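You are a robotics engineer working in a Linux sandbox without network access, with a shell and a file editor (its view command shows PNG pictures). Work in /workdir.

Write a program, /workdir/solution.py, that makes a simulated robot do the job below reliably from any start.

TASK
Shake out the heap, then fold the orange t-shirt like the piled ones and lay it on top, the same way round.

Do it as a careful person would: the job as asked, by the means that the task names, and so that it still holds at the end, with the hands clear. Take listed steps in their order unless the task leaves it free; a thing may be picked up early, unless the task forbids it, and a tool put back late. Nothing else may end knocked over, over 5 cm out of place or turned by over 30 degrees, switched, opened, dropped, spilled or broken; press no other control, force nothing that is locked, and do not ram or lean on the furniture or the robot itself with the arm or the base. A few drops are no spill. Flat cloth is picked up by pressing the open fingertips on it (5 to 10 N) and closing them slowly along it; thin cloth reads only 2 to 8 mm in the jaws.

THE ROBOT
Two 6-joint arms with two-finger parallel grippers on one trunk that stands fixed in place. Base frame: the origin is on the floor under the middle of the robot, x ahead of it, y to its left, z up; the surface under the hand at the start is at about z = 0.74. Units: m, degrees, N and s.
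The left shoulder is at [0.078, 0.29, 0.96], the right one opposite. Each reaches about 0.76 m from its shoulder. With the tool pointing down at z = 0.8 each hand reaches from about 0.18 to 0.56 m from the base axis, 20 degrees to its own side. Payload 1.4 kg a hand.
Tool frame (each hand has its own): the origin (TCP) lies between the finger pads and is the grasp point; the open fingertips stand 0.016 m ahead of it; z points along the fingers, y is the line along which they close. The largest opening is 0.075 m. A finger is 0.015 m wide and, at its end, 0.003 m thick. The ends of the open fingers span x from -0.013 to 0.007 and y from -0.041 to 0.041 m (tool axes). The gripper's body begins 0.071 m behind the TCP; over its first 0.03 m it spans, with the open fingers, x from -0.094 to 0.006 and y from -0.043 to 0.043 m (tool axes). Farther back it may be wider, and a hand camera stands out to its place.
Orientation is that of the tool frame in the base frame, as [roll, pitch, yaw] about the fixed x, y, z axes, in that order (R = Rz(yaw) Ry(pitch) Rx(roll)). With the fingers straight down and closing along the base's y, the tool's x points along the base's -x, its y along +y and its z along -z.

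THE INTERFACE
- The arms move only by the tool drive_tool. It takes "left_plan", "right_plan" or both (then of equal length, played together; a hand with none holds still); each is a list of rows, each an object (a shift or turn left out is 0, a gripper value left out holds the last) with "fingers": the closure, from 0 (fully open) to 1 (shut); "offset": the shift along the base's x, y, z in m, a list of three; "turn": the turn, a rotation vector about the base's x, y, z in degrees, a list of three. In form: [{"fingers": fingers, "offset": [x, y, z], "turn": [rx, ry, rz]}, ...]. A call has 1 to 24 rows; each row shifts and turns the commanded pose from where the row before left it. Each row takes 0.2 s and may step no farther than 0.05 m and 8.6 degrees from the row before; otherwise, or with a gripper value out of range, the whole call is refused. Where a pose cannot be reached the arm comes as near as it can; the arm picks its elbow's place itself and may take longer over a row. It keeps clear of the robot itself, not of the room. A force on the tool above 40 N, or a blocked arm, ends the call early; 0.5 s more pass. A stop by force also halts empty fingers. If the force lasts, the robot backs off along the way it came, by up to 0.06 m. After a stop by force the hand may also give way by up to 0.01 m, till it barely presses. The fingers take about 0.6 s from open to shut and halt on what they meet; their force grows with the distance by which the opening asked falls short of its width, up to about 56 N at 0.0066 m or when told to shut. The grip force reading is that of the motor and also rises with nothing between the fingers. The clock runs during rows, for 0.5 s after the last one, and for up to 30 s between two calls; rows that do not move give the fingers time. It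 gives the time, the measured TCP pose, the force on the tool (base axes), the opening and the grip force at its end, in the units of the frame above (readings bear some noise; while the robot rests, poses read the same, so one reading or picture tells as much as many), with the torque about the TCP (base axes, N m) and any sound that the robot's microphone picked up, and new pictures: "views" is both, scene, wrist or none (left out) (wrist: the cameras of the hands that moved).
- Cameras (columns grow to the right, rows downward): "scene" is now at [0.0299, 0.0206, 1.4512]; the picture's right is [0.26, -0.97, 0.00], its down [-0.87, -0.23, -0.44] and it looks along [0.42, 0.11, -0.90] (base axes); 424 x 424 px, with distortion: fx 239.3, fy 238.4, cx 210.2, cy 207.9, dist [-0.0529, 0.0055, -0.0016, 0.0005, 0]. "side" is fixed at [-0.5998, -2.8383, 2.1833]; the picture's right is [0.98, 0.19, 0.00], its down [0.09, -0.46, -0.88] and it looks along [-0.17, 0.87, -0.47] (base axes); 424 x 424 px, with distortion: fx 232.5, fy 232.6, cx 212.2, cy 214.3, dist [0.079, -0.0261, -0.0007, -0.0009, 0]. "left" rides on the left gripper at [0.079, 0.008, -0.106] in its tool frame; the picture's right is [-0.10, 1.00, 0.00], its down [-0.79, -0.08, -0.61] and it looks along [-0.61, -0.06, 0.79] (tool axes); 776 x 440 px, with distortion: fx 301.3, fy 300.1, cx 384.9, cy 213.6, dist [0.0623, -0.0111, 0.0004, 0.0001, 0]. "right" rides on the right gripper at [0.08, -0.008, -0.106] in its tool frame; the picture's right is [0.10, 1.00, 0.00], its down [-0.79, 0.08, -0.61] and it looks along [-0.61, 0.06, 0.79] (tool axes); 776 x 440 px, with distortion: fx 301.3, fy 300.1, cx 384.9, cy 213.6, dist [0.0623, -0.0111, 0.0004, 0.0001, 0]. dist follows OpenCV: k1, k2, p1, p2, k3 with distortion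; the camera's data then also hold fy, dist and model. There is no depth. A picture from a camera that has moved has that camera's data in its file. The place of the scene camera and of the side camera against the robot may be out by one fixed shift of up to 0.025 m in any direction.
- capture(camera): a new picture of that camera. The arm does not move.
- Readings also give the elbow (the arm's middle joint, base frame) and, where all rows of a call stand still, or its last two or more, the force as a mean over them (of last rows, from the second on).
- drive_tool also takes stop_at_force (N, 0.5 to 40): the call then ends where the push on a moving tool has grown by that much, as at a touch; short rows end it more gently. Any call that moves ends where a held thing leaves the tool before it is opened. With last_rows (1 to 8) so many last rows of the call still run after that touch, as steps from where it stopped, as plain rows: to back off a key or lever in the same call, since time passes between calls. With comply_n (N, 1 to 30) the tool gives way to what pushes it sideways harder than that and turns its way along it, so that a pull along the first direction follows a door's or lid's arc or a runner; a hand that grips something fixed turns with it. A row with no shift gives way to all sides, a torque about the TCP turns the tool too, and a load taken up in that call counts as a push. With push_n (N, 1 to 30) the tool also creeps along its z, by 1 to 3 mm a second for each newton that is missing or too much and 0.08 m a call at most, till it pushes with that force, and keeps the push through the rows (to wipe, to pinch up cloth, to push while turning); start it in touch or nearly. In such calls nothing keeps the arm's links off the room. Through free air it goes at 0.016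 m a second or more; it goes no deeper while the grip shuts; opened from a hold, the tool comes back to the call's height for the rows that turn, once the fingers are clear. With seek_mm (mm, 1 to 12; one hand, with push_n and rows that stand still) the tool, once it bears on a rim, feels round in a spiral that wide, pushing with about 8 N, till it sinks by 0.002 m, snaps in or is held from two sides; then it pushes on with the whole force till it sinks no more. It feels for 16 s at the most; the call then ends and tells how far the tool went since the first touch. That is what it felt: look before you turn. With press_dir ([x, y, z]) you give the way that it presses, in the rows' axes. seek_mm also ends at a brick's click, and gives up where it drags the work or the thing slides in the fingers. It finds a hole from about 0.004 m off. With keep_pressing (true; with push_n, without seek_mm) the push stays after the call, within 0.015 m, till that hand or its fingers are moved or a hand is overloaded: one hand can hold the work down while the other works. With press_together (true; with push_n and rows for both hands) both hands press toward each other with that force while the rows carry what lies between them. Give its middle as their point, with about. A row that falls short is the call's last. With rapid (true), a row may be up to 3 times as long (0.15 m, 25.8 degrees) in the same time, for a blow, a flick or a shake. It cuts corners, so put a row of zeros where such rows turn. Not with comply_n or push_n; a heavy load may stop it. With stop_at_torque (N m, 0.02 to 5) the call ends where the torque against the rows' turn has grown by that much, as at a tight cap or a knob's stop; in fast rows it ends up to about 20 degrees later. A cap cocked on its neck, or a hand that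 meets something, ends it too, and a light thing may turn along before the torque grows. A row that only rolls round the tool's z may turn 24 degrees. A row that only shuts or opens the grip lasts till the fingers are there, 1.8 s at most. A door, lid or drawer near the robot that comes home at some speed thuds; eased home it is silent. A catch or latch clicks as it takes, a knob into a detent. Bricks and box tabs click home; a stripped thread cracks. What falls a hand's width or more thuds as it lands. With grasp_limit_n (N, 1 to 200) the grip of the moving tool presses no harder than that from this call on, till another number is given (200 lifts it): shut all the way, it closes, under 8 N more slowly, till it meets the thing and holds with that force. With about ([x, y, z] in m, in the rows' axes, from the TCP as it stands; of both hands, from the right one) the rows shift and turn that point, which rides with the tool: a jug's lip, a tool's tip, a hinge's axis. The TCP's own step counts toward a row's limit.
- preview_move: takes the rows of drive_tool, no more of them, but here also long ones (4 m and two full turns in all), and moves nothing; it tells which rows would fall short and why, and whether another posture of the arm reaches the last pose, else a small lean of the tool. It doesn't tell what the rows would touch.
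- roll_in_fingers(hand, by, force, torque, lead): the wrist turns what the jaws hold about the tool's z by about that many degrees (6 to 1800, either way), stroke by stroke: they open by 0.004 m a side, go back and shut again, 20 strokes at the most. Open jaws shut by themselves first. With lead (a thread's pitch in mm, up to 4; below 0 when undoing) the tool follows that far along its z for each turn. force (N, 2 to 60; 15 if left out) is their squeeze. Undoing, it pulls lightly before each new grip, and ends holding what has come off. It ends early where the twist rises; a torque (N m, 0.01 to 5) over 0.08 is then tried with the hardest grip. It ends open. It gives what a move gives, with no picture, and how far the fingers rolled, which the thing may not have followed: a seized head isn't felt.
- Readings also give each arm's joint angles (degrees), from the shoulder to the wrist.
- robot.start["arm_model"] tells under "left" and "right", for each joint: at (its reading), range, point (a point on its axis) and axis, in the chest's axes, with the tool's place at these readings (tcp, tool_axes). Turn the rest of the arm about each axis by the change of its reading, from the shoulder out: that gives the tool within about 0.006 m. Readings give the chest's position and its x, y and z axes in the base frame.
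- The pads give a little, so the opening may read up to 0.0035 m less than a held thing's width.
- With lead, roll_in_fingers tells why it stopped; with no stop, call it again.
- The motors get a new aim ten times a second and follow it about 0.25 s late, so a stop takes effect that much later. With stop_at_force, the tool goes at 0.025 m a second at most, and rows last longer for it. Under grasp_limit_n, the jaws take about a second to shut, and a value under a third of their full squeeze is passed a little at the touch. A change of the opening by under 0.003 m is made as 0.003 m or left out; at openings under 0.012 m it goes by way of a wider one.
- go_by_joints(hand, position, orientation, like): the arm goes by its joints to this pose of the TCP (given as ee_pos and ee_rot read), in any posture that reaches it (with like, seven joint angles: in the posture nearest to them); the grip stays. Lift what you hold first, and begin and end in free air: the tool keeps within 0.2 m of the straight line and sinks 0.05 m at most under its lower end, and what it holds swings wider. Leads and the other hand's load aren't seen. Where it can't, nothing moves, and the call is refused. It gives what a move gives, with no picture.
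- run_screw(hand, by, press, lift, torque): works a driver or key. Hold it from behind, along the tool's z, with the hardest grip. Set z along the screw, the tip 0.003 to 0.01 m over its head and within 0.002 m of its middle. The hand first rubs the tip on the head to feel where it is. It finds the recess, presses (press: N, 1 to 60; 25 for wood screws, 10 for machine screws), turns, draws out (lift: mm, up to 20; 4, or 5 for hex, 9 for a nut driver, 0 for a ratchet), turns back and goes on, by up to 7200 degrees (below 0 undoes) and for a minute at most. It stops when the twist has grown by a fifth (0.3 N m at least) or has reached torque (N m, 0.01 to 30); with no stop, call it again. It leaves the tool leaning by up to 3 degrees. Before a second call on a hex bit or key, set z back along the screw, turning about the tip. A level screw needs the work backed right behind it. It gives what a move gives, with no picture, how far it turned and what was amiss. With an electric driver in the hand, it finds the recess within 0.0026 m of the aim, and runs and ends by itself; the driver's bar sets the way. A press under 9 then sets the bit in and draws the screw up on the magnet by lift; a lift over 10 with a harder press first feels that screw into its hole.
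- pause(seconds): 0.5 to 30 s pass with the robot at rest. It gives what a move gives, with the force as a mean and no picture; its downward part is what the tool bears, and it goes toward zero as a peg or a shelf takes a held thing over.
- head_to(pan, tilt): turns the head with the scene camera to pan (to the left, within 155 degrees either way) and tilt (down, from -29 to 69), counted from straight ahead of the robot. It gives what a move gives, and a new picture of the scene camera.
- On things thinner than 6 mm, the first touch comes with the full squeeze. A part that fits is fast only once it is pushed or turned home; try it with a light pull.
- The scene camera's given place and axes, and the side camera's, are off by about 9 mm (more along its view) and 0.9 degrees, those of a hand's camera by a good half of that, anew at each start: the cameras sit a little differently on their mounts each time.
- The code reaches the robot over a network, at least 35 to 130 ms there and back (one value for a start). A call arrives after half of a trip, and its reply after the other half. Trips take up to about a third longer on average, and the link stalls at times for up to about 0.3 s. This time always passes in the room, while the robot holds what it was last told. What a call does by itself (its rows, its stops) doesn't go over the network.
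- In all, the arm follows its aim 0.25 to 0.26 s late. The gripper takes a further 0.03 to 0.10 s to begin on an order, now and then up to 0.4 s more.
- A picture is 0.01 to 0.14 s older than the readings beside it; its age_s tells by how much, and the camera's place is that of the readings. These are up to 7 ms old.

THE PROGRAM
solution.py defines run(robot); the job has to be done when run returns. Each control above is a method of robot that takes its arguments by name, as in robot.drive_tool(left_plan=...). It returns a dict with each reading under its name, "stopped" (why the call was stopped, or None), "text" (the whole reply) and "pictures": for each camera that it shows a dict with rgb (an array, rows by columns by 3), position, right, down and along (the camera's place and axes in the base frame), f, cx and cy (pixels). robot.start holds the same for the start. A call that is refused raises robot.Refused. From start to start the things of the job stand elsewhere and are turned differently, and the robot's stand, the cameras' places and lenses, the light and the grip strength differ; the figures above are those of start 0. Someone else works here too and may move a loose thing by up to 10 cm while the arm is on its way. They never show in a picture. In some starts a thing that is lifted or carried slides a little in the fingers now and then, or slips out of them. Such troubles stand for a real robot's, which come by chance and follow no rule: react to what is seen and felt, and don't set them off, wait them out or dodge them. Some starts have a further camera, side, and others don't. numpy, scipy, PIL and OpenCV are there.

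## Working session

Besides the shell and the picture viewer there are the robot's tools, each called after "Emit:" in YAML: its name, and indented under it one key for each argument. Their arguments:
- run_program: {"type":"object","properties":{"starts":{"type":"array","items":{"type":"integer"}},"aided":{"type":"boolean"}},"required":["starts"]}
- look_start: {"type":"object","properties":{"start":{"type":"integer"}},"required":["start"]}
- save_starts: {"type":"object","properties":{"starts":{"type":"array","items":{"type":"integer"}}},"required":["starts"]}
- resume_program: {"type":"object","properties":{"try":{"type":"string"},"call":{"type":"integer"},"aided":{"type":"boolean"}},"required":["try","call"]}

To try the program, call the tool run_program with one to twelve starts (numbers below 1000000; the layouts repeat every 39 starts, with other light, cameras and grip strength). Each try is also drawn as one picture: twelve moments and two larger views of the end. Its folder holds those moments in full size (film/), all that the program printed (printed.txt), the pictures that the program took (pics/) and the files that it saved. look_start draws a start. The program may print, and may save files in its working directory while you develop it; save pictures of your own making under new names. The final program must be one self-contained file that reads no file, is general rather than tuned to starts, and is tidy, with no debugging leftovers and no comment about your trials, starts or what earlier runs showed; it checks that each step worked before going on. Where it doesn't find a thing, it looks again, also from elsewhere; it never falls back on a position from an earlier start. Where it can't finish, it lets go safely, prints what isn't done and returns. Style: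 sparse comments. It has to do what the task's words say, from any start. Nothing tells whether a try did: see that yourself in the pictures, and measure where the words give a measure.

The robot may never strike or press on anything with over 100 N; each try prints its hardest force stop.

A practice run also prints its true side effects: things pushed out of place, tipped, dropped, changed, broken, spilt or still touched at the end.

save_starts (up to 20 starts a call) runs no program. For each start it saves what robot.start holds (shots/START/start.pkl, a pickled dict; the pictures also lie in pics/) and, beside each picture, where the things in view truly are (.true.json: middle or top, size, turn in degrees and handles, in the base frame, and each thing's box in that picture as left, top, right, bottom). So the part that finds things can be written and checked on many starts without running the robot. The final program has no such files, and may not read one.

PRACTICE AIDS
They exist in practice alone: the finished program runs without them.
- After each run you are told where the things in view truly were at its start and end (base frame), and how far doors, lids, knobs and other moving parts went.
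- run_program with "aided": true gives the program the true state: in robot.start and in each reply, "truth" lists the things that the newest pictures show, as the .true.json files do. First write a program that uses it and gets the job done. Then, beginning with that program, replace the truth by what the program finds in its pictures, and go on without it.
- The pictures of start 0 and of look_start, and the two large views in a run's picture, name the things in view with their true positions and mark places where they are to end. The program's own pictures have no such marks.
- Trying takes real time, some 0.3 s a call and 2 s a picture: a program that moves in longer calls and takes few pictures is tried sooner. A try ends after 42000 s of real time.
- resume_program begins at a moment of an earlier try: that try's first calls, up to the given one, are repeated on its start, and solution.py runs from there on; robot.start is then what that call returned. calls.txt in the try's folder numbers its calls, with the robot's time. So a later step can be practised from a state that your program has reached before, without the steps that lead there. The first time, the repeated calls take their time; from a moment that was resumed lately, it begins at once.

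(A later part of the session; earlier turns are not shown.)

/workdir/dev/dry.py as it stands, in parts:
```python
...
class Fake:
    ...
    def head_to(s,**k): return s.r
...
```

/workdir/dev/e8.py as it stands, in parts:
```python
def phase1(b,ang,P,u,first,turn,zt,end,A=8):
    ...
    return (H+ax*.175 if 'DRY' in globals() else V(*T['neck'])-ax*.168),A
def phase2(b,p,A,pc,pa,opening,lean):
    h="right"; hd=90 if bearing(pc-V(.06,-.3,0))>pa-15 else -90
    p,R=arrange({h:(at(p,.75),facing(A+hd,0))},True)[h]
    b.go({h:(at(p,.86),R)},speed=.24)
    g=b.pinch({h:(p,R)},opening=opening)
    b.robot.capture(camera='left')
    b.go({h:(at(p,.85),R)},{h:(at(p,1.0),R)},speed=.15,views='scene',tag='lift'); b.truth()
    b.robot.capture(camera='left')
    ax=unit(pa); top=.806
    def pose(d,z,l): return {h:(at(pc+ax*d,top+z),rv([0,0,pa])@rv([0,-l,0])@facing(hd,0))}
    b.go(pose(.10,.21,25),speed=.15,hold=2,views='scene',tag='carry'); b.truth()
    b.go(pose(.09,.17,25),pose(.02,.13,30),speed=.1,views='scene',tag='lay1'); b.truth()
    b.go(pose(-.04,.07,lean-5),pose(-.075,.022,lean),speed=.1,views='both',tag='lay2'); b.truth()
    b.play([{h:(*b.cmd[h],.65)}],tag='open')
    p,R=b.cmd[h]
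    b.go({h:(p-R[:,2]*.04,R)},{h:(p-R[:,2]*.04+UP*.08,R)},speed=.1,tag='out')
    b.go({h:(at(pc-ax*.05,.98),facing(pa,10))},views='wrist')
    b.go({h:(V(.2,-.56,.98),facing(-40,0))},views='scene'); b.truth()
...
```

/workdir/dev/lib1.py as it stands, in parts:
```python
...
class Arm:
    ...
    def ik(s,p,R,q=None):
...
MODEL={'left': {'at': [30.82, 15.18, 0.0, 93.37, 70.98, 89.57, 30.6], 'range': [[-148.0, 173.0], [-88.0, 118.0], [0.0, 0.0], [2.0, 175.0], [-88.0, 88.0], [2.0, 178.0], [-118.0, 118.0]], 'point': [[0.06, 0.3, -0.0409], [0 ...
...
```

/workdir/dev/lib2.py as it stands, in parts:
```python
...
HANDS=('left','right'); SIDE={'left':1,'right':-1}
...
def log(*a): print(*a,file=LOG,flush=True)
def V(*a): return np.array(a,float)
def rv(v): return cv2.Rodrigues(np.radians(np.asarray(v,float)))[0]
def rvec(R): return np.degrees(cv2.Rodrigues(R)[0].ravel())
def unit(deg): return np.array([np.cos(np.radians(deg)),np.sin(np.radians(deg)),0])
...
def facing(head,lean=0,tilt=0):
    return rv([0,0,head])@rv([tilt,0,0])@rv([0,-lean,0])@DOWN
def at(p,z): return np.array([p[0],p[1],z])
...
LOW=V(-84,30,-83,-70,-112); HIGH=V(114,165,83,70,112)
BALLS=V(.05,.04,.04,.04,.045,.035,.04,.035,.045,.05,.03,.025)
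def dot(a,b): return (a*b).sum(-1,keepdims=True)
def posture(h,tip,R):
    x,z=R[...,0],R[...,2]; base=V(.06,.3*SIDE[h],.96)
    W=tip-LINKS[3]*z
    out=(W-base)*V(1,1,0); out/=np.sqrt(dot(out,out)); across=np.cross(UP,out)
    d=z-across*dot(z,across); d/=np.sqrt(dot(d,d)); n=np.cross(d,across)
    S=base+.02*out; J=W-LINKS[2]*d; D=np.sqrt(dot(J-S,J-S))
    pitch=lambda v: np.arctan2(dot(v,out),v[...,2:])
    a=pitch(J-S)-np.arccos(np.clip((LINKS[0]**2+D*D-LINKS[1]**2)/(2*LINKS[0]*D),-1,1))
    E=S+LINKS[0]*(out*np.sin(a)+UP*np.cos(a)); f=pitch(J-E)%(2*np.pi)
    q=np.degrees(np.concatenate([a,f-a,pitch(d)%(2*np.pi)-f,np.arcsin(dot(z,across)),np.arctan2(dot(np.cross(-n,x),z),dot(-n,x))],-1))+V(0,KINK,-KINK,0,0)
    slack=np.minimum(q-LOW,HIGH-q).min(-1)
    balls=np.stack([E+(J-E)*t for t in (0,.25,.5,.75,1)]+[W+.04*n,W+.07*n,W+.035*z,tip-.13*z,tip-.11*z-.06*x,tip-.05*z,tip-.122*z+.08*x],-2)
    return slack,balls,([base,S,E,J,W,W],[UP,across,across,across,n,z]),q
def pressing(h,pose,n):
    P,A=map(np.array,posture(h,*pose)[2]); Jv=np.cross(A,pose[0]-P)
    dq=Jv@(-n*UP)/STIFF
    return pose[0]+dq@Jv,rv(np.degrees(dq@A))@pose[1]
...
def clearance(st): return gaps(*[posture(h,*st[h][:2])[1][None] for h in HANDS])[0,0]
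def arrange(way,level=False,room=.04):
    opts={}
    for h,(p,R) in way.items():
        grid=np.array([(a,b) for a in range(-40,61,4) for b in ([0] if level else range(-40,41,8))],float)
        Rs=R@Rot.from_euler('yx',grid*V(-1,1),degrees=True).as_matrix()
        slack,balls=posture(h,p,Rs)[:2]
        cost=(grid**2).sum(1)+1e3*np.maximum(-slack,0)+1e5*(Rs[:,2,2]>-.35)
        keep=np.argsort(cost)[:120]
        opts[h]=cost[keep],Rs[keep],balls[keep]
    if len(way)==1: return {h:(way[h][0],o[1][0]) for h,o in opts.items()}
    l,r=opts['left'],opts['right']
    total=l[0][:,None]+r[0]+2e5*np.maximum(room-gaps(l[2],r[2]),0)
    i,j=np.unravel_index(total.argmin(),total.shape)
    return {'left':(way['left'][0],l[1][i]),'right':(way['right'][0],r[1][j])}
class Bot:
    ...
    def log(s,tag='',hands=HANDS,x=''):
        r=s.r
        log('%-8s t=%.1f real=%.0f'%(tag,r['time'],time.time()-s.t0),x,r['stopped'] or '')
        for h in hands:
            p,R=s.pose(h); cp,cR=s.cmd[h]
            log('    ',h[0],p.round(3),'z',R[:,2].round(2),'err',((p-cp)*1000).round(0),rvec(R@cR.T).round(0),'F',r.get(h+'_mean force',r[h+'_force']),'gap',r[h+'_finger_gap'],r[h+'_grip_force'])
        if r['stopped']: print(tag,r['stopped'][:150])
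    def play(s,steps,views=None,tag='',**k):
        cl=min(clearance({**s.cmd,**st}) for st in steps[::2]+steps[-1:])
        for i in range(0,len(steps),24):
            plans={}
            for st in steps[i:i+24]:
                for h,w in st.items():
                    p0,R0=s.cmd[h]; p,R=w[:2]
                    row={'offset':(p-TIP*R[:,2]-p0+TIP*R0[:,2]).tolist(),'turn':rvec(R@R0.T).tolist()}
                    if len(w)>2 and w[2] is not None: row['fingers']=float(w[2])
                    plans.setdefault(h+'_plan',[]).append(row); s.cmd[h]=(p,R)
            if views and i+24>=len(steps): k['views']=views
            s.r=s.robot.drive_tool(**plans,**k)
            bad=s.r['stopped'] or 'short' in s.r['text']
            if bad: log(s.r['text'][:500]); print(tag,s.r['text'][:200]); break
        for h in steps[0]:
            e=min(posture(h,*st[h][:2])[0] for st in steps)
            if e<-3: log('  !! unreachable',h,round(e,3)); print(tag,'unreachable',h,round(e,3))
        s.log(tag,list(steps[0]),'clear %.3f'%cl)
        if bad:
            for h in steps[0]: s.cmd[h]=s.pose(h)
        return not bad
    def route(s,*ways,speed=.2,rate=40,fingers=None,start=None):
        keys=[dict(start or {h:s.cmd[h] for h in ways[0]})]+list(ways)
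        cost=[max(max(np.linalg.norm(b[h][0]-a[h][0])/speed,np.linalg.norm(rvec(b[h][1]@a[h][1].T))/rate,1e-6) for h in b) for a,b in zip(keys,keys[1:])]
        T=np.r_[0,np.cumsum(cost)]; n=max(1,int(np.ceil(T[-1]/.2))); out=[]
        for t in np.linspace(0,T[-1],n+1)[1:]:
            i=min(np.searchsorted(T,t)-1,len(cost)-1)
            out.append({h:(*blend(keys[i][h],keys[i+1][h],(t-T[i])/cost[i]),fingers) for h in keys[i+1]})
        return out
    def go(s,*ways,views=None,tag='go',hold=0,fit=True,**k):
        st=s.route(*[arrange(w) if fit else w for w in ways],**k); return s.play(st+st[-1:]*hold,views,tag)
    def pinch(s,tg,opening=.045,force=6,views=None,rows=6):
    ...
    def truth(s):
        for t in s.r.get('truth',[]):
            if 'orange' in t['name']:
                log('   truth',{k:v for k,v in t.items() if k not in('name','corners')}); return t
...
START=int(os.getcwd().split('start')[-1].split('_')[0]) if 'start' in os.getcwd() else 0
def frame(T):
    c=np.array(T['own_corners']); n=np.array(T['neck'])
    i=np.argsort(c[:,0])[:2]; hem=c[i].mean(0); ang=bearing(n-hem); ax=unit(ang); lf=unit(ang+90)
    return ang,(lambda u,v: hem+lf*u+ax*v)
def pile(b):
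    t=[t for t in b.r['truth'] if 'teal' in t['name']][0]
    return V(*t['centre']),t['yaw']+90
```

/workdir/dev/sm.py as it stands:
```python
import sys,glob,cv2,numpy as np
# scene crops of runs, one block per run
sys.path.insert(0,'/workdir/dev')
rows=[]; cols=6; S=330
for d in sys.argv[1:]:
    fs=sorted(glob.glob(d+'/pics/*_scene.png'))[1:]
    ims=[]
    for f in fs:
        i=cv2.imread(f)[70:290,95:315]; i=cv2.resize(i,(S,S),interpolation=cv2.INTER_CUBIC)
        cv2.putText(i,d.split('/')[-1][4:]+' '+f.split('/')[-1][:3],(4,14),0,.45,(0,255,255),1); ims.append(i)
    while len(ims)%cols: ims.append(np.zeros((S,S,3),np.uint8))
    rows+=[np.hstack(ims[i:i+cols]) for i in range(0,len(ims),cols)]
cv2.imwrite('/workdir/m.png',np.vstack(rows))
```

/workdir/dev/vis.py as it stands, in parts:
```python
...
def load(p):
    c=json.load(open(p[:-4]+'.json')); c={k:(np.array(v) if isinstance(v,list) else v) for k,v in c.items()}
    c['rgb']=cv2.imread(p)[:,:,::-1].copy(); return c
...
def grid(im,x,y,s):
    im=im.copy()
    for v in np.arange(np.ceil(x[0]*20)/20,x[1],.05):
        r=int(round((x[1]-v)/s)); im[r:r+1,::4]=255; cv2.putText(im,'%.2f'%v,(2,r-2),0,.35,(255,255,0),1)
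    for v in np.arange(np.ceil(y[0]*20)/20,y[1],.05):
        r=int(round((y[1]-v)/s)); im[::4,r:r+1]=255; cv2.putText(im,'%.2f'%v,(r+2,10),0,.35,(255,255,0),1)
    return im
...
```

```bash
cd /workdir; sed -i 's/W=tip-LINKS\[3\]\*z$/W=tip-LINKS[3]*z-.044*x/; s/tip-.13\*z,tip-.11\*z-.06\*x/tip-.13*z-.044*x,tip-.11*z-.05*x/; s/.035,.045,.05,.03,.025)/.035,.04,.05,.03,.025)/' dev/lib2.py
cat > /tmp/k.py <<'E'
import os; os.chdir('/tmp'); exec(open('/workdir/dev/lib2.py').read())
g={}; exec(open('/workdir/dev/lib1.py').read(),g); MODEL=g['MODEL']; A=g['Arm'](MODEL['right'],[0,0,.96])
for h in HANDS:
    m=MODEL[h]; R=np.array(m['tool_axes']).T; p=np.array(m['tcp'])+[0,0,.96]+TIP*R[:,2]
    print(m['at'],posture(h,p,R)[3].round(1))
for ps in [(V(.4,-.1,.8),facing(50,30,10)),(V(.3,-.4,.9),facing(-70,20,-25))]:
    print(A.ik(*ps)[0].round(1),posture('right',*ps)[3].round(1),(A.pressing(ps,6)[0]-pressing('right',ps,6)[0]).round(4))
def c(l,Rl,r,Rr): return round(clearance({'left':(V(*l),Rl),'right':(V(*r),Rr)}),3)
print('block cmd',c((.61,.175,.86),facing(8,32),(.304,.128,.86),facing(8,10)),c((.563,.17,.87),facing(8,27),(.304,.095,.866),facing(8,8)))
print('ok',c((.6,.176,.748),facing(8,37),(.302,.12,.744),facing(8,10)),c((.604,.172,.748),facing(8,36),(.304,.118,.743),facing(8,5)))
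print('ok',c((.591,.12,1.049),facing(0,48),(.285,.117,1.058),rv([0,-15,0])@facing(0,10,20)))
print('ok',c((.59,-.036,.903),facing(0,42),(.282,-.04,.893),rv([0,-5,0])@facing(0,10,20)))
print('ok',c((.589,.175,.778),facing(0,32),(.281,.166,.772),facing(0,10,20)))
print('block2',c((.296,.162,.8),facing(-76),(.332,-.064,.8),facing(94)),c((.29,.193,.8),facing(-66),(.319,-.11,.8),facing(82)))
print('ok2',c((.296,.162,.75),facing(-76,27),(.332,-.064,.75),facing(94,27)))
E
python3 /tmp/k.py; cat dev/lib2.py dev/e8.py > solution.py; python3 dev/dry.py 0 39 78 117 1 2 3 4 5 6 7 8 9 10 11 12 13 14 15 16 17 18 19 | tr '\n' ' ' | sed 's/--/\n/g; s/unreachable//g'
```

```text
[30.82, 15.18, 0.0, 93.37, 70.98, 89.57, 30.6] [ 15.2  93.3  71.   -0.4 -30.6]
[20.82, 20.2, 0.0, 86.9, 72.87, 89.6, 20.69] [20.2 86.8 72.9  0.4 20.7]
[ 22.9  24.5 117.3  14.4  68.8 -19.9] [ 24.5 117.3  14.4  21.2 -19.9] [-0.0005 -0.0002  0.0008]
[ -9.9  14.3 106.6  70.6 119.6  58.7] [ 14.3 106.6  70.7 -29.6  58.7] [-0.0001  0.      0.0001]
block cmd -0.002 0.014
ok 0.035 0.029
ok 0.026
ok 0.048
ok 0.049
block2 -0.03 0.058
ok2 0.14

 0    min clear (0.027, 'over') t t=46.5 
 39    min clear (0.027, 'over') t t=46.7 
 78    min clear (0.027, 'over') t t=46.7 
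 117    min clear (0.026, 'over') t t=47.1 
 1 carry  right -4.931    min clear (0.026, 'over') t t=46.7 
 2    min clear (0.027, 'over') t t=46.3 
 3 over  right -3.233    min clear (0.026, 'lift') t t=45.9 
 4 over  right -3.233    min clear (0.037, 'lay1') t t=45.9 
 5 over  right -3.233    min clear (0.029, 'over') t t=45.9 
 6 over  right -3.233    min clear (0.021, 'lift') t t=45.9 
 7 over  right -5.224 press  right -5.421 close  right -5.421 lift  right -4.245    min clear (0.037, 'lift') t t=45.1 
 8    min clear (0.026, 'over') t t=46.3 
 9 over  right -3.233    min clear (0.037, 'lift') t t=45.5 
 10 over  right -3.233    min clear (0.034, 'lift') t t=45.9 
 11 over  right -3.788 press  right -3.987 close  right -3.987 carry  right -4.938    min clear (0.022, 'lift') t t=47.3 
 12 over  right -16.25 press  right -16.25 close  right -16.25 lift  right -16.25 over  right -3.233    min clear (0.006, 'over') t t=46.5 
 13 over  right -5.224 press  right -5.421 close  right -5.421 lift  right -4.245    min clear (0.028, 'lift') t t=45.7 
 14    min clear (0.03, 'over') t t=46.5 
 15 over  right -3.233    min clear (0.032, 'lift') t t=46.1 
 16 over  right -3.233    min clear (0.025, 'lift') t t=46.3 
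 17 over  right -5.224 press  right -5.421 close  right -5.421 lift  right -4.245    min clear (0.037, 'lift') t t=45.5 
 18 over  right -3.233    min clear (0.029, 'lift') t t=45.5 
 19 over  right -3.233    min clear (0.028, 'over') t t=46.1 
```

Emit:
run_program:
  starts: [0,39,78,117]
  aided: true

```text
start 0: the program ran to its end; ended at 51 s after 26 calls; force stops 0; side effects: none; picture: runs/012_start0/film.png
truly, at the start (base frame, m): orange baby t-shirt middle [0.484, 0.076, 0.742], its own corners (two of the hem, then the upper outer ends) [[0.283, 0.18, 0.742], [0.325, -0.085, 0.744], [0.602, -0.117, 0.743], [0.538, 0.296, 0.743]], the middle of its top edge [0.643, 0.1, 0.742], 100% lying open; folded teal t-shirt middle [0.426, -0.403, 0.794], turned -96.0 degrees; folded blue t-shirt middle [0.429, -0.406, 0.774], turned -96.0 degrees; folded cream t-shirt middle [0.426, -0.41, 0.754], turned -97.0 degrees; clothes tray middle [0.428, -0.403, 0.746], turned -96.0 degrees
truly, at the end (base frame, m): orange baby t-shirt middle [0.426, -0.398, 0.819], its own corners (two of the hem, then the upper outer ends) [[0.481, -0.402, 0.806], [0.48, -0.42, 0.822], [0.465, -0.403, 0.833], [0.516, -0.32, 0.75]], the middle of its top edge [0.488, -0.449, 0.824], 31% lying open; folded teal t-shirt middle [0.426, -0.403, 0.794], turned -96.0 degrees; folded blue t-shirt middle [0.429, -0.406, 0.774], turned -96.0 degrees; folded cream t-shirt middle [0.426, -0.41, 0.754], turned -97.0 degrees; clothes tray middle [0.428, -0.403, 0.746], turned -96.0 degrees
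lay2 time: 18.9
left_ee_pos: [0.5946, 0.1228, 0.7752]
left_ee_rot: [-179.2, 24.4, -172.3]
left_force: [-1.2, -0.1, 3.3]
left_ft_torque: [-0.05, 0.12, 0.06]
left_finger_gap: 0.0031
left_grip_force: 55.9
lef

start 39: the program ran to its end; ended at 52 s after 26 calls; force stops 0; side effects: none; picture: runs/012_start39/film.png
truly, at the start (base frame, m): orange baby t-shirt middle [0.484, 0.076, 0.742], its own corners (two of the hem, then the upper outer ends) [[0.283, 0.18, 0.742], [0.325, -0.085, 0.744], [0.602, -0.117, 0.743], [0.538, 0.296, 0.743]], the middle of its top edge [0.643, 0.1, 0.742], 100% lying open; folded teal t-shirt middle [0.426, -0.403, 0.794], turned -96.0 degrees; folded blue t-shirt middle [0.429, -0.406, 0.774], turned -96.0 degrees; folded cream t-shirt middle [0.426, -0.41, 0.754], turned -97.0 degrees; clothes tray middle [0.428, -0.403, 0.746], turned -96.0 degrees
truly, at the end (base frame, m): orange baby t-shirt middle [0.405, -0.396, 0.825], its own corners (two of the hem, then the upper outer ends) [[0.436, -0.379, 0.805], [0.465, -0.419, 0.816], [0.432, -0.36, 0.837], [0.429, -0.45, 0.826]], the middle of its top edge [0.481, -0.436, 0.806], 24% lying open; folded teal t-shirt middle [0.426, -0.403, 0.794], turned -96.0 degrees; folded blue t-shirt middle [0.429, -0.406, 0.774], turned -96.0 degrees; folded cream t-shirt middle [0.426, -0.41, 0.754], turned -97.0 degrees; clothes tray middle [0.428, -0.403, 0.746], turned -96.0 degrees

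start 78: the program ran to its end; ended at 57 s after 26 calls; force stops 0; side effects: none; picture: runs/012_start78/film.png
truly, at the start (base frame, m): orange baby t-shirt middle [0.484, 0.076, 0.742], its own corners (two of the hem, then the upper outer ends) [[0.283, 0.18, 0.742], [0.325, -0.085, 0.744], [0.602, -0.117, 0.743], [0.538, 0.296, 0.743]], the middle of its top edge [0.643, 0.1, 0.742], 100% lying open; folded teal t-shirt middle [0.426, -0.403, 0.794], turned -96.0 degrees; folded blue t-shirt middle [0.429, -0.406, 0.774], turned -96.0 degrees; folded cream t-shirt middle [0.426, -0.41, 0.754], turned -97.0 degrees; clothes tray middle [0.428, -0.403, 0.746], turned -96.0 degrees
truly, at the end (base frame, m): orange baby t-shirt middle [0.429, -0.403, 0.82], its own corners (two of the hem, then the upper outer ends) [[0.507, -0.36, 0.805], [0.484, -0.464, 0.813], [0.46, -0.431, 0.824], [0.521, -0.333, 0.769]], the middle of its top edge [0.499, -0.449, 0.811], 29% lying open; folded teal t-shirt middle [0.426, -0.403, 0.794], turned -96.0 degrees; folded blue t-shirt middle [0.429, -0.406, 0.774], turned -96.0 degrees; folded cream t-shirt middle [0.426, -0.41, 0.754], turned -97.0 degrees; clothes tray middle [0.428, -0.403, 0.746], turned -96.0 degrees

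start 117: the program ran to its end; ended at 58 s after 26 calls; force stops 0; side effects: none; picture: runs/012_start117/film.png
truly, at the start (base frame, m): orange baby t-shirt middle [0.483, 0.076, 0.742], its own corners (two of the hem, then the upper outer ends) [[0.283, 0.181, 0.742], [0.325, -0.085, 0.744], [0.602, -0.117, 0.743], [0.538, 0.296, 0.743]], the middle of its top edge [0.642, 0.101, 0.742], 100% lying open; folded teal t-shirt middle [0.427, -0.403, 0.794], turned -96.0 degrees; folded blue t-shirt middle [0.43, -0.406, 0.774], turned -96.0 degrees; folded cream t-shirt middle [0.426, -0.41, 0.754], turned -97.0 degrees; clothes tray middle [0.428, -0.402, 0.746], turned -96.0 degrees
truly, at the end (base frame, m): orange baby t-shirt middle [0.409, -0.403, 0.823], its own corners (two of the hem, then the upper outer ends) [[0.473, -0.413, 0.807], [0.449, -0.47, 0.812], [0.428, -0.385, 0.832], [0.505, -0.408, 0.805]], the middle of its top edge [0.474, -0.46, 0.806], 30% lying open; folded teal t-shirt middle [0.427, -0.403, 0.794], turned -96.0 degrees; folded blue t-shirt middle [0.43, -0.406, 0.774], turned -96.0 degrees; folded cream t-shirt middle [0.426, -0.41, 0.754], turned -97.0 degrees; clothes tray middle [0.428, -0.402, 0.746], turned -96.0 degrees
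lay2 time: 19.7
left_ee_pos: [0.594, 0.1185, 0.7667]
left_ee_rot: [-179.0, 28.0, -171.9]
left_force: [9.1, -5.9, -0.1]
left_ft_torque: [-0.07, 0.08, 0.0]
left_finger_gap: 0.0031
left_grip_force: 56.0
left_
```

```bash
cd /workdir; python3 dev/sm.py runs/012_start{0,39,78,117}; python3 - <<'E'
import cv2,glob,numpy as np
rows=[]
for s in (0,39,78,117):
    fs=sorted(glob.glob(f'/workdir/runs/012_start{s}/pics/*_scene.png'))[-8:]
    rows.append(np.hstack([cv2.resize(cv2.imread(f)[90:280,130:380] ,(250,190)) for f in [fs[0]]+fs[2:]]))
cv2.imwrite('/workdir/m.png',np.vstack(rows))
E
```

```text
(no output)
```

View /workdir/m.png

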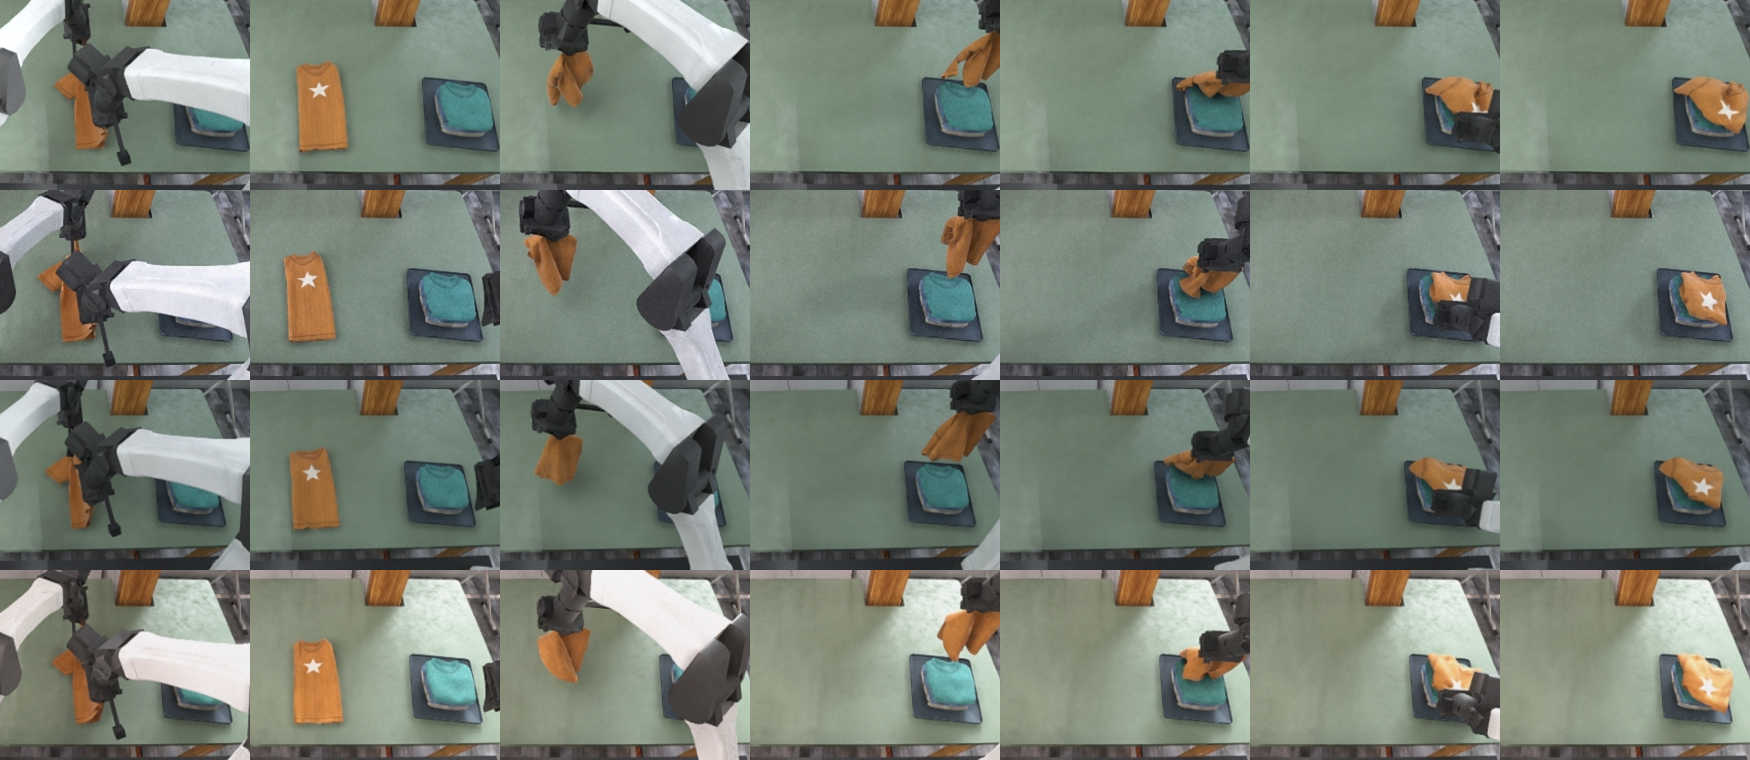

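```bash
cd /workdir; cat > dev/tops.py <<'E'
import sys,glob,cv2,numpy as np
sys.path.insert(0,'/workdir/dev'); from vis import *
# tops.py x0 x1 y0 y1 z cols files
x=tuple(map(float,sys.argv[1:3]));y=tuple(map(float,sys.argv[3:5]));z=float(sys.argv[5]);cols=int(sys.argv[6]);s=.001
ims=[]
for f in sys.argv[7:]:
    i=grid(top(load(f),z,x,y,s),x,y,s); cv2.putText(i,f.split('/')[-3][4:]+' '+f.split('/')[-1][:3],(40,i.shape[0]-5),0,.45,(0,255,255),1); ims.append(i)
while len(ims)%cols: ims.append(ims[0]*0)
cv2.imwrite('/workdir/m.png',np.vstack([np.hstack(ims[i:i+cols]) for i in range(0,len(ims),cols)])[:,:,::-1])
E
ls runs/012_start0/pics | grep scene.png | tr '\n' ' '; python3 dev/tops.py .22 .72 -.1 .25 .748 4 runs/012_start{0,39,78,117}/pics/013_scene.png; grep -A22 '^lay2' runs/012_start0/log.txt | head -32 | cut -c1-220; grep -B3 -A3 'short' runs/012_start0/log.txt | head
```

```text
000_scene.png 001_scene.png 008_scene.png 009_scene.png 010_scene.png 013_scene.png 020_scene.png 022_scene.png 023_scene.png 024_scene.png 029_scene.png lay2     t=18.9 real=130 clear 0.040 
     l [0.601 0.123 0.761] z [ 0.41  0.04 -0.91] err [-2. -7.  6.] [-1.  0. -1.] F [-1.2, -0.1, 3.3] gap 0.0031 55.9
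     r [0.293 0.079 0.772] z [ 0.31  0.08 -0.95] err [ 5. -7. 17.] [2. 1. 0.] F [-1.7, -5.1, 0.6] gap 0.0039 7.3
   truth {'centre': [0.47, 0.059, 0.751], 'top_z': 0.782, 'own_corners': [[0.29, 0.071, 0.742], [0.293, 0.019, 0.742], [0.54, 0.114, 0.741], [0.566, 0.026, 0.756]], 'lies_open': 0.46, 'neck': [0.627, 0.072, 0.742]}
open     t=20.3 real=143 clear 0.034 
     l [0.603 0.124 0.761] z [ 0.42  0.05 -0.91] err [2. 1. 1.] [ 0. -1.  0.] F [-1.72, 0.23, 1.26] gap 0.0261 0.1
     r [0.294 0.079 0.772] z [ 0.31  0.08 -0.95] err [ 1. -1.  1.] [-0. -0. -0.] F [-1.34, -2.36, 0.42] gap 0.0257 0.1
up       t=21.5 real=152 clear 0.035 
     l [0.601 0.13  0.817] z [ 0.42 -0.07 -0.9 ] err [  0.   7. -14.] [1. 0. 1.] F [3.6, -0.7, -3.1] gap 0.0261 0.1
     r [0.29  0.082 0.837] z [ 0.28  0.21 -0.94] err [-3.  3. -5.] [-1.  0. -0.] F [0.8, 4.1, -0.2] gap 0.0257 0.0
park     t=24.4 real=155 clear 0.096 
     l [0.276 0.409 0.927] z [ 0.18  0.02 -0.98] err [ 6.  9. -3.] [ 1. -0.  1.] F [2.0, -0.6, -1.2] gap 0.0261 0.0
     r [ 0.262 -0.403  0.926] z [ 0.17 -0.02 -0.99] err [-8. -3. -4.] [-1.  0. -0.] F [-3.2, 2.0, -3.4] gap 0.0257 0.0
   truth {'centre': [0.468, 0.061, 0.748], 'top_z': 0.766, 'own_corners': [[0.29, 0.072, 0.742], [0.293, 0.019, 0.742], [0.536, 0.113, 0.741], [0.565, 0.027, 0.757]], 'lies_open': 0.53, 'neck': [0.624, 0.074, 0.742]}
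go       t=27.6 real=156 clear 0.280 
     r [0.455 0.051 0.861] z [-0.02  0.33 -0.94] err [-3.  1.  1.] [-1. -1. -0.] F [-9.2, -8.0, -2.3] gap 0.0257 0.0
over     t=28.7 real=157 clear 0.281 
     r [0.452 0.05  0.779] z [-0.02  0.2  -0.98] err [-6. -1.  2.] [-1. -0.  0.] F [-6.4, -6.4, 0.0] gap 0.0449 0.2
press    t=30.7 real=183 clear 0.284 
     r [0.45  0.047 0.744] z [-0.04  0.18 -0.98] err [ 4.  6. 27.] [ 1. -2.  0.] F [-3.51, -2.92, 7.22] gap 0.0449 0.1
close    t=32.8 real=209 clear 0.292 
     r [0.452 0.049 0.744] z [-0.03  0.19 -0.98] err [ 5.  7. 27.] [ 1. -3. -0.] F [5.7, 4.8, 8.2] gap 0.0055 11.9
lift     t=35.4 real=241 clear 0.262 
--
lay2     t=43.8 real=344 clear 0.488 
     r [ 0.348 -0.396  0.828] z [ 0.57 -0.07 -0.82] err [-4. -0. -0.] [-1. -0. -0.] F [3.2, -0.2, 0.1] gap 0.0051 9.2
   truth {'centre': [0.425, -0.399, 0.82], 'top_z': 0.849, 'own_corners': [[0.481, -0.402, 0.806], [0.479, -0.419, 0.823], [0.463, -0.404, 0.834], [0.518, -0.321, 0.754]], 'lies_open': 0.3, 'neck': [0.488, -0.448, 0.825]
open     t=44.8 real=354 clear 0.488 
     r [ 0.348 -0.396  0.828] z [ 0.57 -0.07 -0.82] err [-4. -0.  0.] [-1. -0. -0.] F [2.87, 0.13, -0.92] gap 0.0261 0.0
out      t=46.5 real=374 clear 0.476 
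     r [ 0.323 -0.392  0.936] z [ 0.57 -0.07 -0.82] err [-6.  0. -5.] [-1.  0. -0.] F [-0.5, 2.2, -2.5] gap 0.0261 0.0
go       t=49.6 real=377 clear 0.480 Traceback (most recent call last):
  File "/workdir/dev/tops.py", line 7, in <module>
    i=grid(top(load(f),z,x,y,s),x,y,s); cv2.putText(i,f.split('/')[-3][4:]+' '+f.split('/')[-1][:3],(40,i.shape[0]-5),0,.45,(0,255,255),1); ims.append(i)
               ~~~~^^^
  File "/workdir/dev/vis.py", line 3, in load
    c=json.load(open(p[:-4]+'.json')); c={k:(np.array(v) if isinstance(v,list) else v) for k,v in c.items()}
                ~~~~^^^^^^^^^^^^^^^^
FileNotFoundError: [Errno 2] No such file or directory: 'runs/012_start78/pics/013_scene.json'
```

View /workdir/m.png

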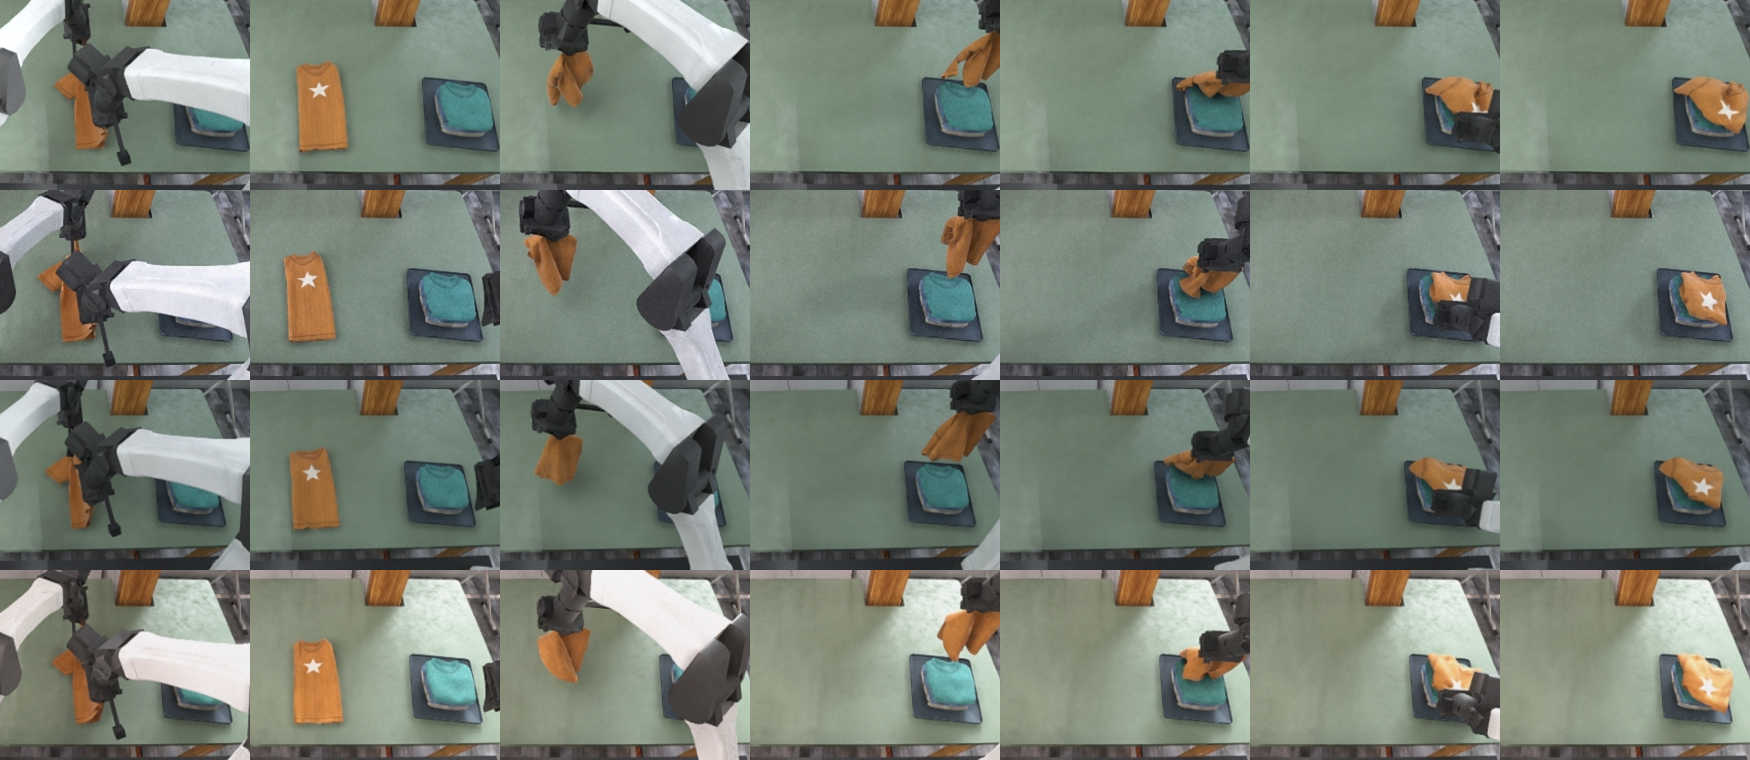

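```bash
cd /workdir; nth(){ ls $1/pics/*_scene.png | sed -n "$2p"; }; python3 dev/tops.py .22 .72 -.1 .25 .748 4 $(for s in 0 39 78 117; do nth runs/012_start$s 6; done) && echo ok; grep -h -i 'short' runs/012_start*/log.txt | head -3;  grep -h -B14 '^lay2 *t=1' runs/012_start0/log.txt | head -16
```

```text
ok
left_ee_rot: [-179.2, 24.4, -172.3]
left_force: [-1.2, -0.1, 3.3]
left_ft_torque: [-0.05, 0.12, 0.06]
left_finger_gap: 0.0031
left_grip_force: 55.9
left_joint angles: [19.5, 66.2, 0.0, 49.7, 41.7, 100.1, 25.0]
left_elbow: [0.3069, 0.213, 1.0657]
right_ee_pos: [0.2881, 0.0778, 0.7868]
right_ee_rot: [177.6, 18.7, -172.3]
right_force: [-1.7, -5.1, 0.6]
right_ft_torque: [0.03, 0.03, 0.04]
right_finger_gap: 0.0039
right_grip_force: 7.3
right_joint angl
lay2     t=18.9 real=130 clear 0.040 
```

View /workdir/m.png

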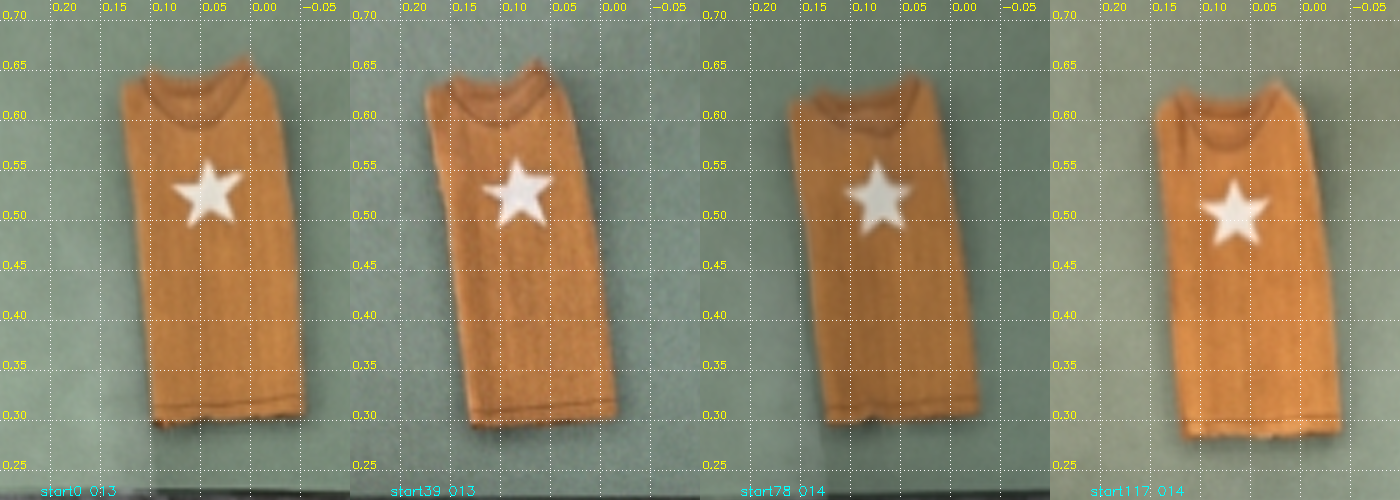

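```bash
cd /workdir; cat > /tmp/k.py <<'E'
import os,json; os.chdir('/tmp'); exec(open('/workdir/dev/lib2.py').read())
def grip(c,A,half,beta,ll,lr,flip):
    Q=rv([0,0,A])@rv([0,-beta,0])
    return {'left':(c+unit(A+90)*half,Q@facing(-90,ll)),'right':(c-unit(A+90)*half,Q@(facing(-90,-lr) if flip else facing(90,lr)))}
def dev(a,b): return [int(np.linalg.norm(rvec(a[h][1]@b[h][1].T))) for h in HANDS]
def sl(w): return [int(posture(h,*w[h])[0]) for h in HANDS]
for flip in(0,1):
  for c,A in((V(.46,.06,.745),8),(V(.42,.06,.745),0),(V(.42,.1,.745),0)):
    w0=grip(c,A,.058,0,35,25,flip); w=arrange(w0,True); print('pick',flip,c,dev(w,w0),sl(w),round(clearance(w),3))
for n in range(20):
    T=json.load(open(f'/workdir/shots/{n}/pics/000_scene.true.json'))['things']; t=[t for t in T if 'teal' in t['name']][0]
    pc,pa=V(*t['centre']),t['yaw']+90; out=[]
    for flip in(0,1):
        for d in np.arange(.13,0,-.01):
            w0=grip(at(pc+unit(pa)*d,.975),pa,.06,60,35,25,flip); w=arrange(w0)
            if sl(w)[0]>=0: break
        e0=grip(at(pc-unit(pa)*.07,.825),pa,.06,40,35,25,flip); e=arrange(e0)
        out+=['| far %.2f'%d,dev(w,w0),sl(w),round(clearance(w),2),'end',dev(e,e0),sl(e),round(clearance(e),2)]
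    print(n,pc[:2],pa,*out)
E
python3 /tmp/k.py
```

```text
pick 0 [0.46  0.06  0.745] [0, 3] [38, 41] 0.048
pick 0 [0.42  0.06  0.745] [0, 3] [36, 46] 0.048
pick 0 [0.42  0.1   0.745] [0, 3] [35, 47] 0.048
pick 1 [0.46  0.06  0.745] [0, 0] [38, 4] 0.045
pick 1 [0.42  0.06  0.745] [0, 11] [36, -6] 0.075
pick 1 [0.42  0.1   0.745] [0, 7] [35, -12] 0.065
0 [ 0.426 -0.403] -6.0 | far 0.01 [25, 7] [0, 1] 0.07 end [15, 17] [31, 0] 0.04 | far 0.01 [25, 0] [0, 12] 0.1 end [3, 0] [9, 24] 0.06
1 [ 0.431 -0.394] 27.0 | far 0.12 [46, 25] [0, 1] 0.07 end [43, 50] [18, 1] 0.04 | far 0.12 [46, 0] [0, 5] 0.13 end [29, 0] [1, 10] 0.11
2 [ 0.42  -0.262] 20.0 | far 0.13 [3, 3] [37, 2] 0.04 end [32, 31] [41, 0] 0.04 | far 0.13 [0, 0] [30, 16] 0.05 end [0, 0] [35, 23] 0.05
3 [ 0.327 -0.293] -3.0 | far 0.13 [0, 0] [37, 10] 0.04 end [14, 28] [46, 4] 0.04 | far 0.13 [0, 0] [37, 20] 0.05 end [0, 0] [48, 11] 0.05
4 [ 0.42  -0.256] 13.0 | far 0.13 [0, 0] [33, 6] 0.04 end [15, 15] [52, 0] 0.04 | far 0.13 [0, 0] [33, 20] 0.05 end [0, 0] [41, 24] 0.05
5 [ 0.394 -0.364] -22.0 | far 0.06 [7, 0] [0, 17] 0.06 end [0, 7] [43, 3] 0.04 | far 0.06 [7, 0] [0, 26] 0.07 end [0, 0] [43, 8] 0.05
6 [ 0.344 -0.264] 0.0 | far 0.13 [0, 0] [45, 13] 0.04 end [7, 17] [53, 1] 0.04 | far 0.13 [0, 0] [45, 23] 0.05 end [0, 0] [47, 8] 0.05
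7 [ 0.385 -0.342] 16.0 | far 0.13 [7, 11] [14, 4] 0.04 end [46, 39] [51, -7] 0.04 | far 0.13 [3, 0] [0, 11] 0.06 end [3, 0] [14, 25] 0.06
8 [ 0.404 -0.201] -6.0 | far 0.13 [0, 0] [41, 25] 0.04 end [0, 7] [48, 1] 0.04 | far 0.13 [0, 0] [41, 26] 0.05 end [0, 7] [48, 5] 0.05
9 [ 0.389 -0.307] -14.0 | far 0.13 [3, 0] [2, 19] 0.05 end [0, 7] [60, 1] 0.04 | far 0.13 [3, 0] [2, 30] 0.06 end [0, 0] [60, 5] 0.05
10 [ 0.368 -0.249] 1.0 | far 0.13 [0, 0] [46, 15] 0.04 end [3, 8] [52, 0] 0.04 | far 0.13 [0, 0] [46, 26] 0.05 end [0, 0] [49, 9] 0.05
11 [ 0.493 -0.383] 9.0 | far 0.01 [7, 11] [-16, 1] 0.04 end [14, 26] [2, 0] 0.04 | far 0.01 [0, 0] [-16, 10] 0.05 end [14, 0] [2, 23] 0.07
12 [ 0.368 -0.177] -10.0 | far 0.13 [0, 0] [40, 23] 0.04 end [0, 15] [36, 2] 0.04 | far 0.13 [0, 0] [40, 22] 0.05 end [0, 15] [36, 1] 0.05
13 [ 0.324 -0.296] 27.0 | far 0.13 [14, 14] [36, 2] 0.04 end [46, 40] [41, -18] 0.04 | far 0.13 [0, 0] [19, 8] 0.05 end [3, 0] [15, 28] 0.06
14 [ 0.372 -0.405] 26.0 | far 0.13 [32, 29] [4, 1] 0.04 end [43, 50] [25, -11] 0.04 | far 0.13 [25, 0] [5, 7] 0.1 end [29, 0] [8, 11] 0.11
15 [ 0.382 -0.28 ] -21.0 | far 0.13 [0, 0] [11, 24] 0.04 end [0, 15] [53, 2] 0.04 | far 0.13 [0, 0] [11, 26] 0.05 end [0, 8] [53, 0] 0.06
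16 [ 0.361 -0.213] -15.0 | far 0.13 [0, 0] [38, 20] 0.04 end [3, 16] [40, 0] 0.04 | far 0.13 [0, 0] [38, 23] 0.05 end [0, 16] [42, 0] 0.06
17 [ 0.324 -0.377] 18.0 | far 0.13 [21, 21] [27, 2] 0.04 end [43, 46] [51, -18] 0.04 | far 0.13 [7, 0] [7, 7] 0.07 end [11, 0] [11, 24] 0.07
18 [ 0.401 -0.278] 9.0 | far 0.13 [0, 0] [28, 6] 0.04 end [19, 21] [50, 0] 0.04 | far 0.13 [0, 0] [28, 19] 0.05 end [0, 0] [43, 24] 0.05
19 [ 0.409 -0.33 ] -12.0 | far 0.10 [7, 0] [3, 15] 0.06 end [0, 0] [50, 0] 0.04 | far 0.10 [7, 0] [3, 26] 0.07 end [0, 0] [50, 14] 0.05
```

```bash
cd /workdir; python3 - <<'E'
s=open('dev/lib2.py').read()
a=s.index('def arrange'); b=s.index("        keep=np.argsort")
s=s[:a]+'''def arrange(way,level=False,room=.04):
    opts={}
    for h,(p,R) in way.items():
        grid=np.array([(a,b) for a in range(-40,61,4) for b in range(-40,41,8)],float)
        turn=lambda ax,k: Rot.from_rotvec(np.outer(grid[:,k],ax),degrees=True).as_matrix()
        Rs=turn(UP,1)@R@turn([0,-1,0],0) if level else R@turn([0,-1,0],0)@turn([1,0,0],1)
        slack,balls=posture(h,p,Rs)[:2]
        low=(balls[:,-5:,2]-BALLS[-5:])[:,[0,1,2,4]].min(1)
        cost=grid**2@V(1,4 if level else 1)+1e3*np.maximum(-slack,0)+1e6*np.maximum(min(p[2]+.01,.85)-low,0)
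'''+s[b:]
s=s.replace("bad=s.r['stopped'] or 'short' in s.r['text']","bad=s.r['stopped'] or 'short' in s.r['text']").replace("log(s.r['text'][:500]); print(tag,s.r['text'][:200])","t=[l for l in s.r['text'].split('\\n') if 'short' in l or 'stop' in l]; log(t); print(tag,str(t)[:300])")
open('dev/lib2.py','w').write(s)
s=open('dev/e8.py').read()
a=s.index('def phase2')
s=s[:a]+'''def grip(c,A,half,beta,ll=35,lr=25):
    Q=lambda b: rv([0,0,A])@rv([0,-b,0])
    return {'left':(c+unit(A+90)*half,Q(beta)@facing(-90,ll)),'right':(c-unit(A+90)*half,Q(beta)@facing(-90,-lr))}
def phase2(b,p,A,pc,pa,half,opening,beta,zt,swing):
    tg=arrange(grip(at(p,.745),A,half,0),True)
    b.go({h:(at(q,.84)+unit(A+90)*SIDE[h]*.04,R) for h,(q,R) in tg.items()},speed=.24)
    g=b.pinch(tg,opening=opening,views='both')
    half+=.006
    b.go({h:(q+UP*.08,R) for h,(q,R) in g.items()},grip(at(p,.92),A,half,0),grip(at(p,1.01),A,half,25),speed=.15,views='both',tag='lift'); b.truth()
    ax=unit(pa); top=.806
    def pose(d,z,be): return grip(at(pc+ax*d,top+z),pa,half,be)
    for far in np.arange(.11,0,-.005):
        w=arrange(pose(far,.18,75))
        if posture('left',*w['left'])[0]>=-2: break
    log('far',far)
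    if swing:
        b.go(pose(far-.14,.2,50),speed=.15,hold=2,views='both',tag='carry'); b.truth()
        st=b.route(arrange(pose(far,.19,75)),speed=swing,rate=100)
        st+=b.route(arrange(pose(far-.02,zt-.04,70)),start={h:w[:2] for h,w in st[-1].items()},speed=.35,rate=100)
        b.play(st,rapid=True,views='both',tag='lay1'); b.truth()
    else:
        b.go(pose(far-.03,.2,60),pose(far,.19,75),speed=.15,hold=2,views='both',tag='carry'); b.truth()
        b.go(pose(far,zt,75),pose(far-.05,zt-.04,60),speed=.1,views='both',tag='lay1'); b.truth()
    b.go(pose(-.03,.06,beta),pose(-.07,.022,beta),speed=.1,views='both',tag='lay2'); b.truth()
    b.play([{h:(*b.cmd[h],.7) for h in HANDS}],tag='open')
    out={h:(p-R[:,2]*.04,R) for h,(p,R) in b.cmd.items()}
    b.go(out,{h:(p+UP*.08+unit(pa+90)*SIDE[h]*.02,R) for h,(p,R) in out.items()},speed=.1,tag='out')
    b.go({'left':(V(.3,.2,.95),facing(-40,20)),'right':(at(pc-ax*.02,.97),facing(pa,10))},views='wrist')
    b.go({'right':(V(.2,-.58,.98),facing(-40,0))},views='scene'); b.truth()
def run(robot):
    b=Bot(robot); ang,P=frame(b.truth()); pc,pa=pile(b)
    b.r=robot.head_to(pan=0,tilt=62)
    k=START//39
    p,A=phase1(b,ang,P,.077,.08,-.08,.87,.053)
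    b.r=robot.head_to(pan=-15,tilt=62)
    phase2(b,p,A,pc,pa,*[(.058,.045,40,.165,0),(.064,.035,55,.165,0),(.058,.045,40,.165,.4)][k])
'''
s=s.replace('ax*.168','ax*.172')
open('dev/e9.py','w').write(s)
E
cat dev/lib2.py dev/e9.py > solution.py; python3 dev/dry.py 0 39 78 4 43 82 11 1 | tr '\n' ' ' | sed 's/--/\n/g; s/unreachable//g'; grep far /tmp/dry_start{0,11,1,4}/log.txt
```

```text
 0    min clear (0.027, 'over') t t=46.5 
 39    min clear (0.027, 'over') t t=46.5 
 78    min clear (0.027, 'over') t t=45.9 
 4    min clear (0.036, 'lay1') t t=46.1 
 43    min clear (0.036, 'lay1') t t=45.9 
 82    min clear (0.036, 'lay1') t t=45.5 
 11 lay2  left -16.25 open  left -16.25 out  left -16.25    min clear (0.029, 'over') t t=47.5 
 1 lay2  left -16.25 open  left -16.25 out  left -16.25    min clear (0.026, 'over') t t=48.1 /tmp/dry_start0/log.txt:far 0.07999999999999997
/tmp/dry_start11/log.txt:far 0.08999999999999998
/tmp/dry_start1/log.txt:far 0.11
/tmp/dry_start4/log.txt:far 0.11
```

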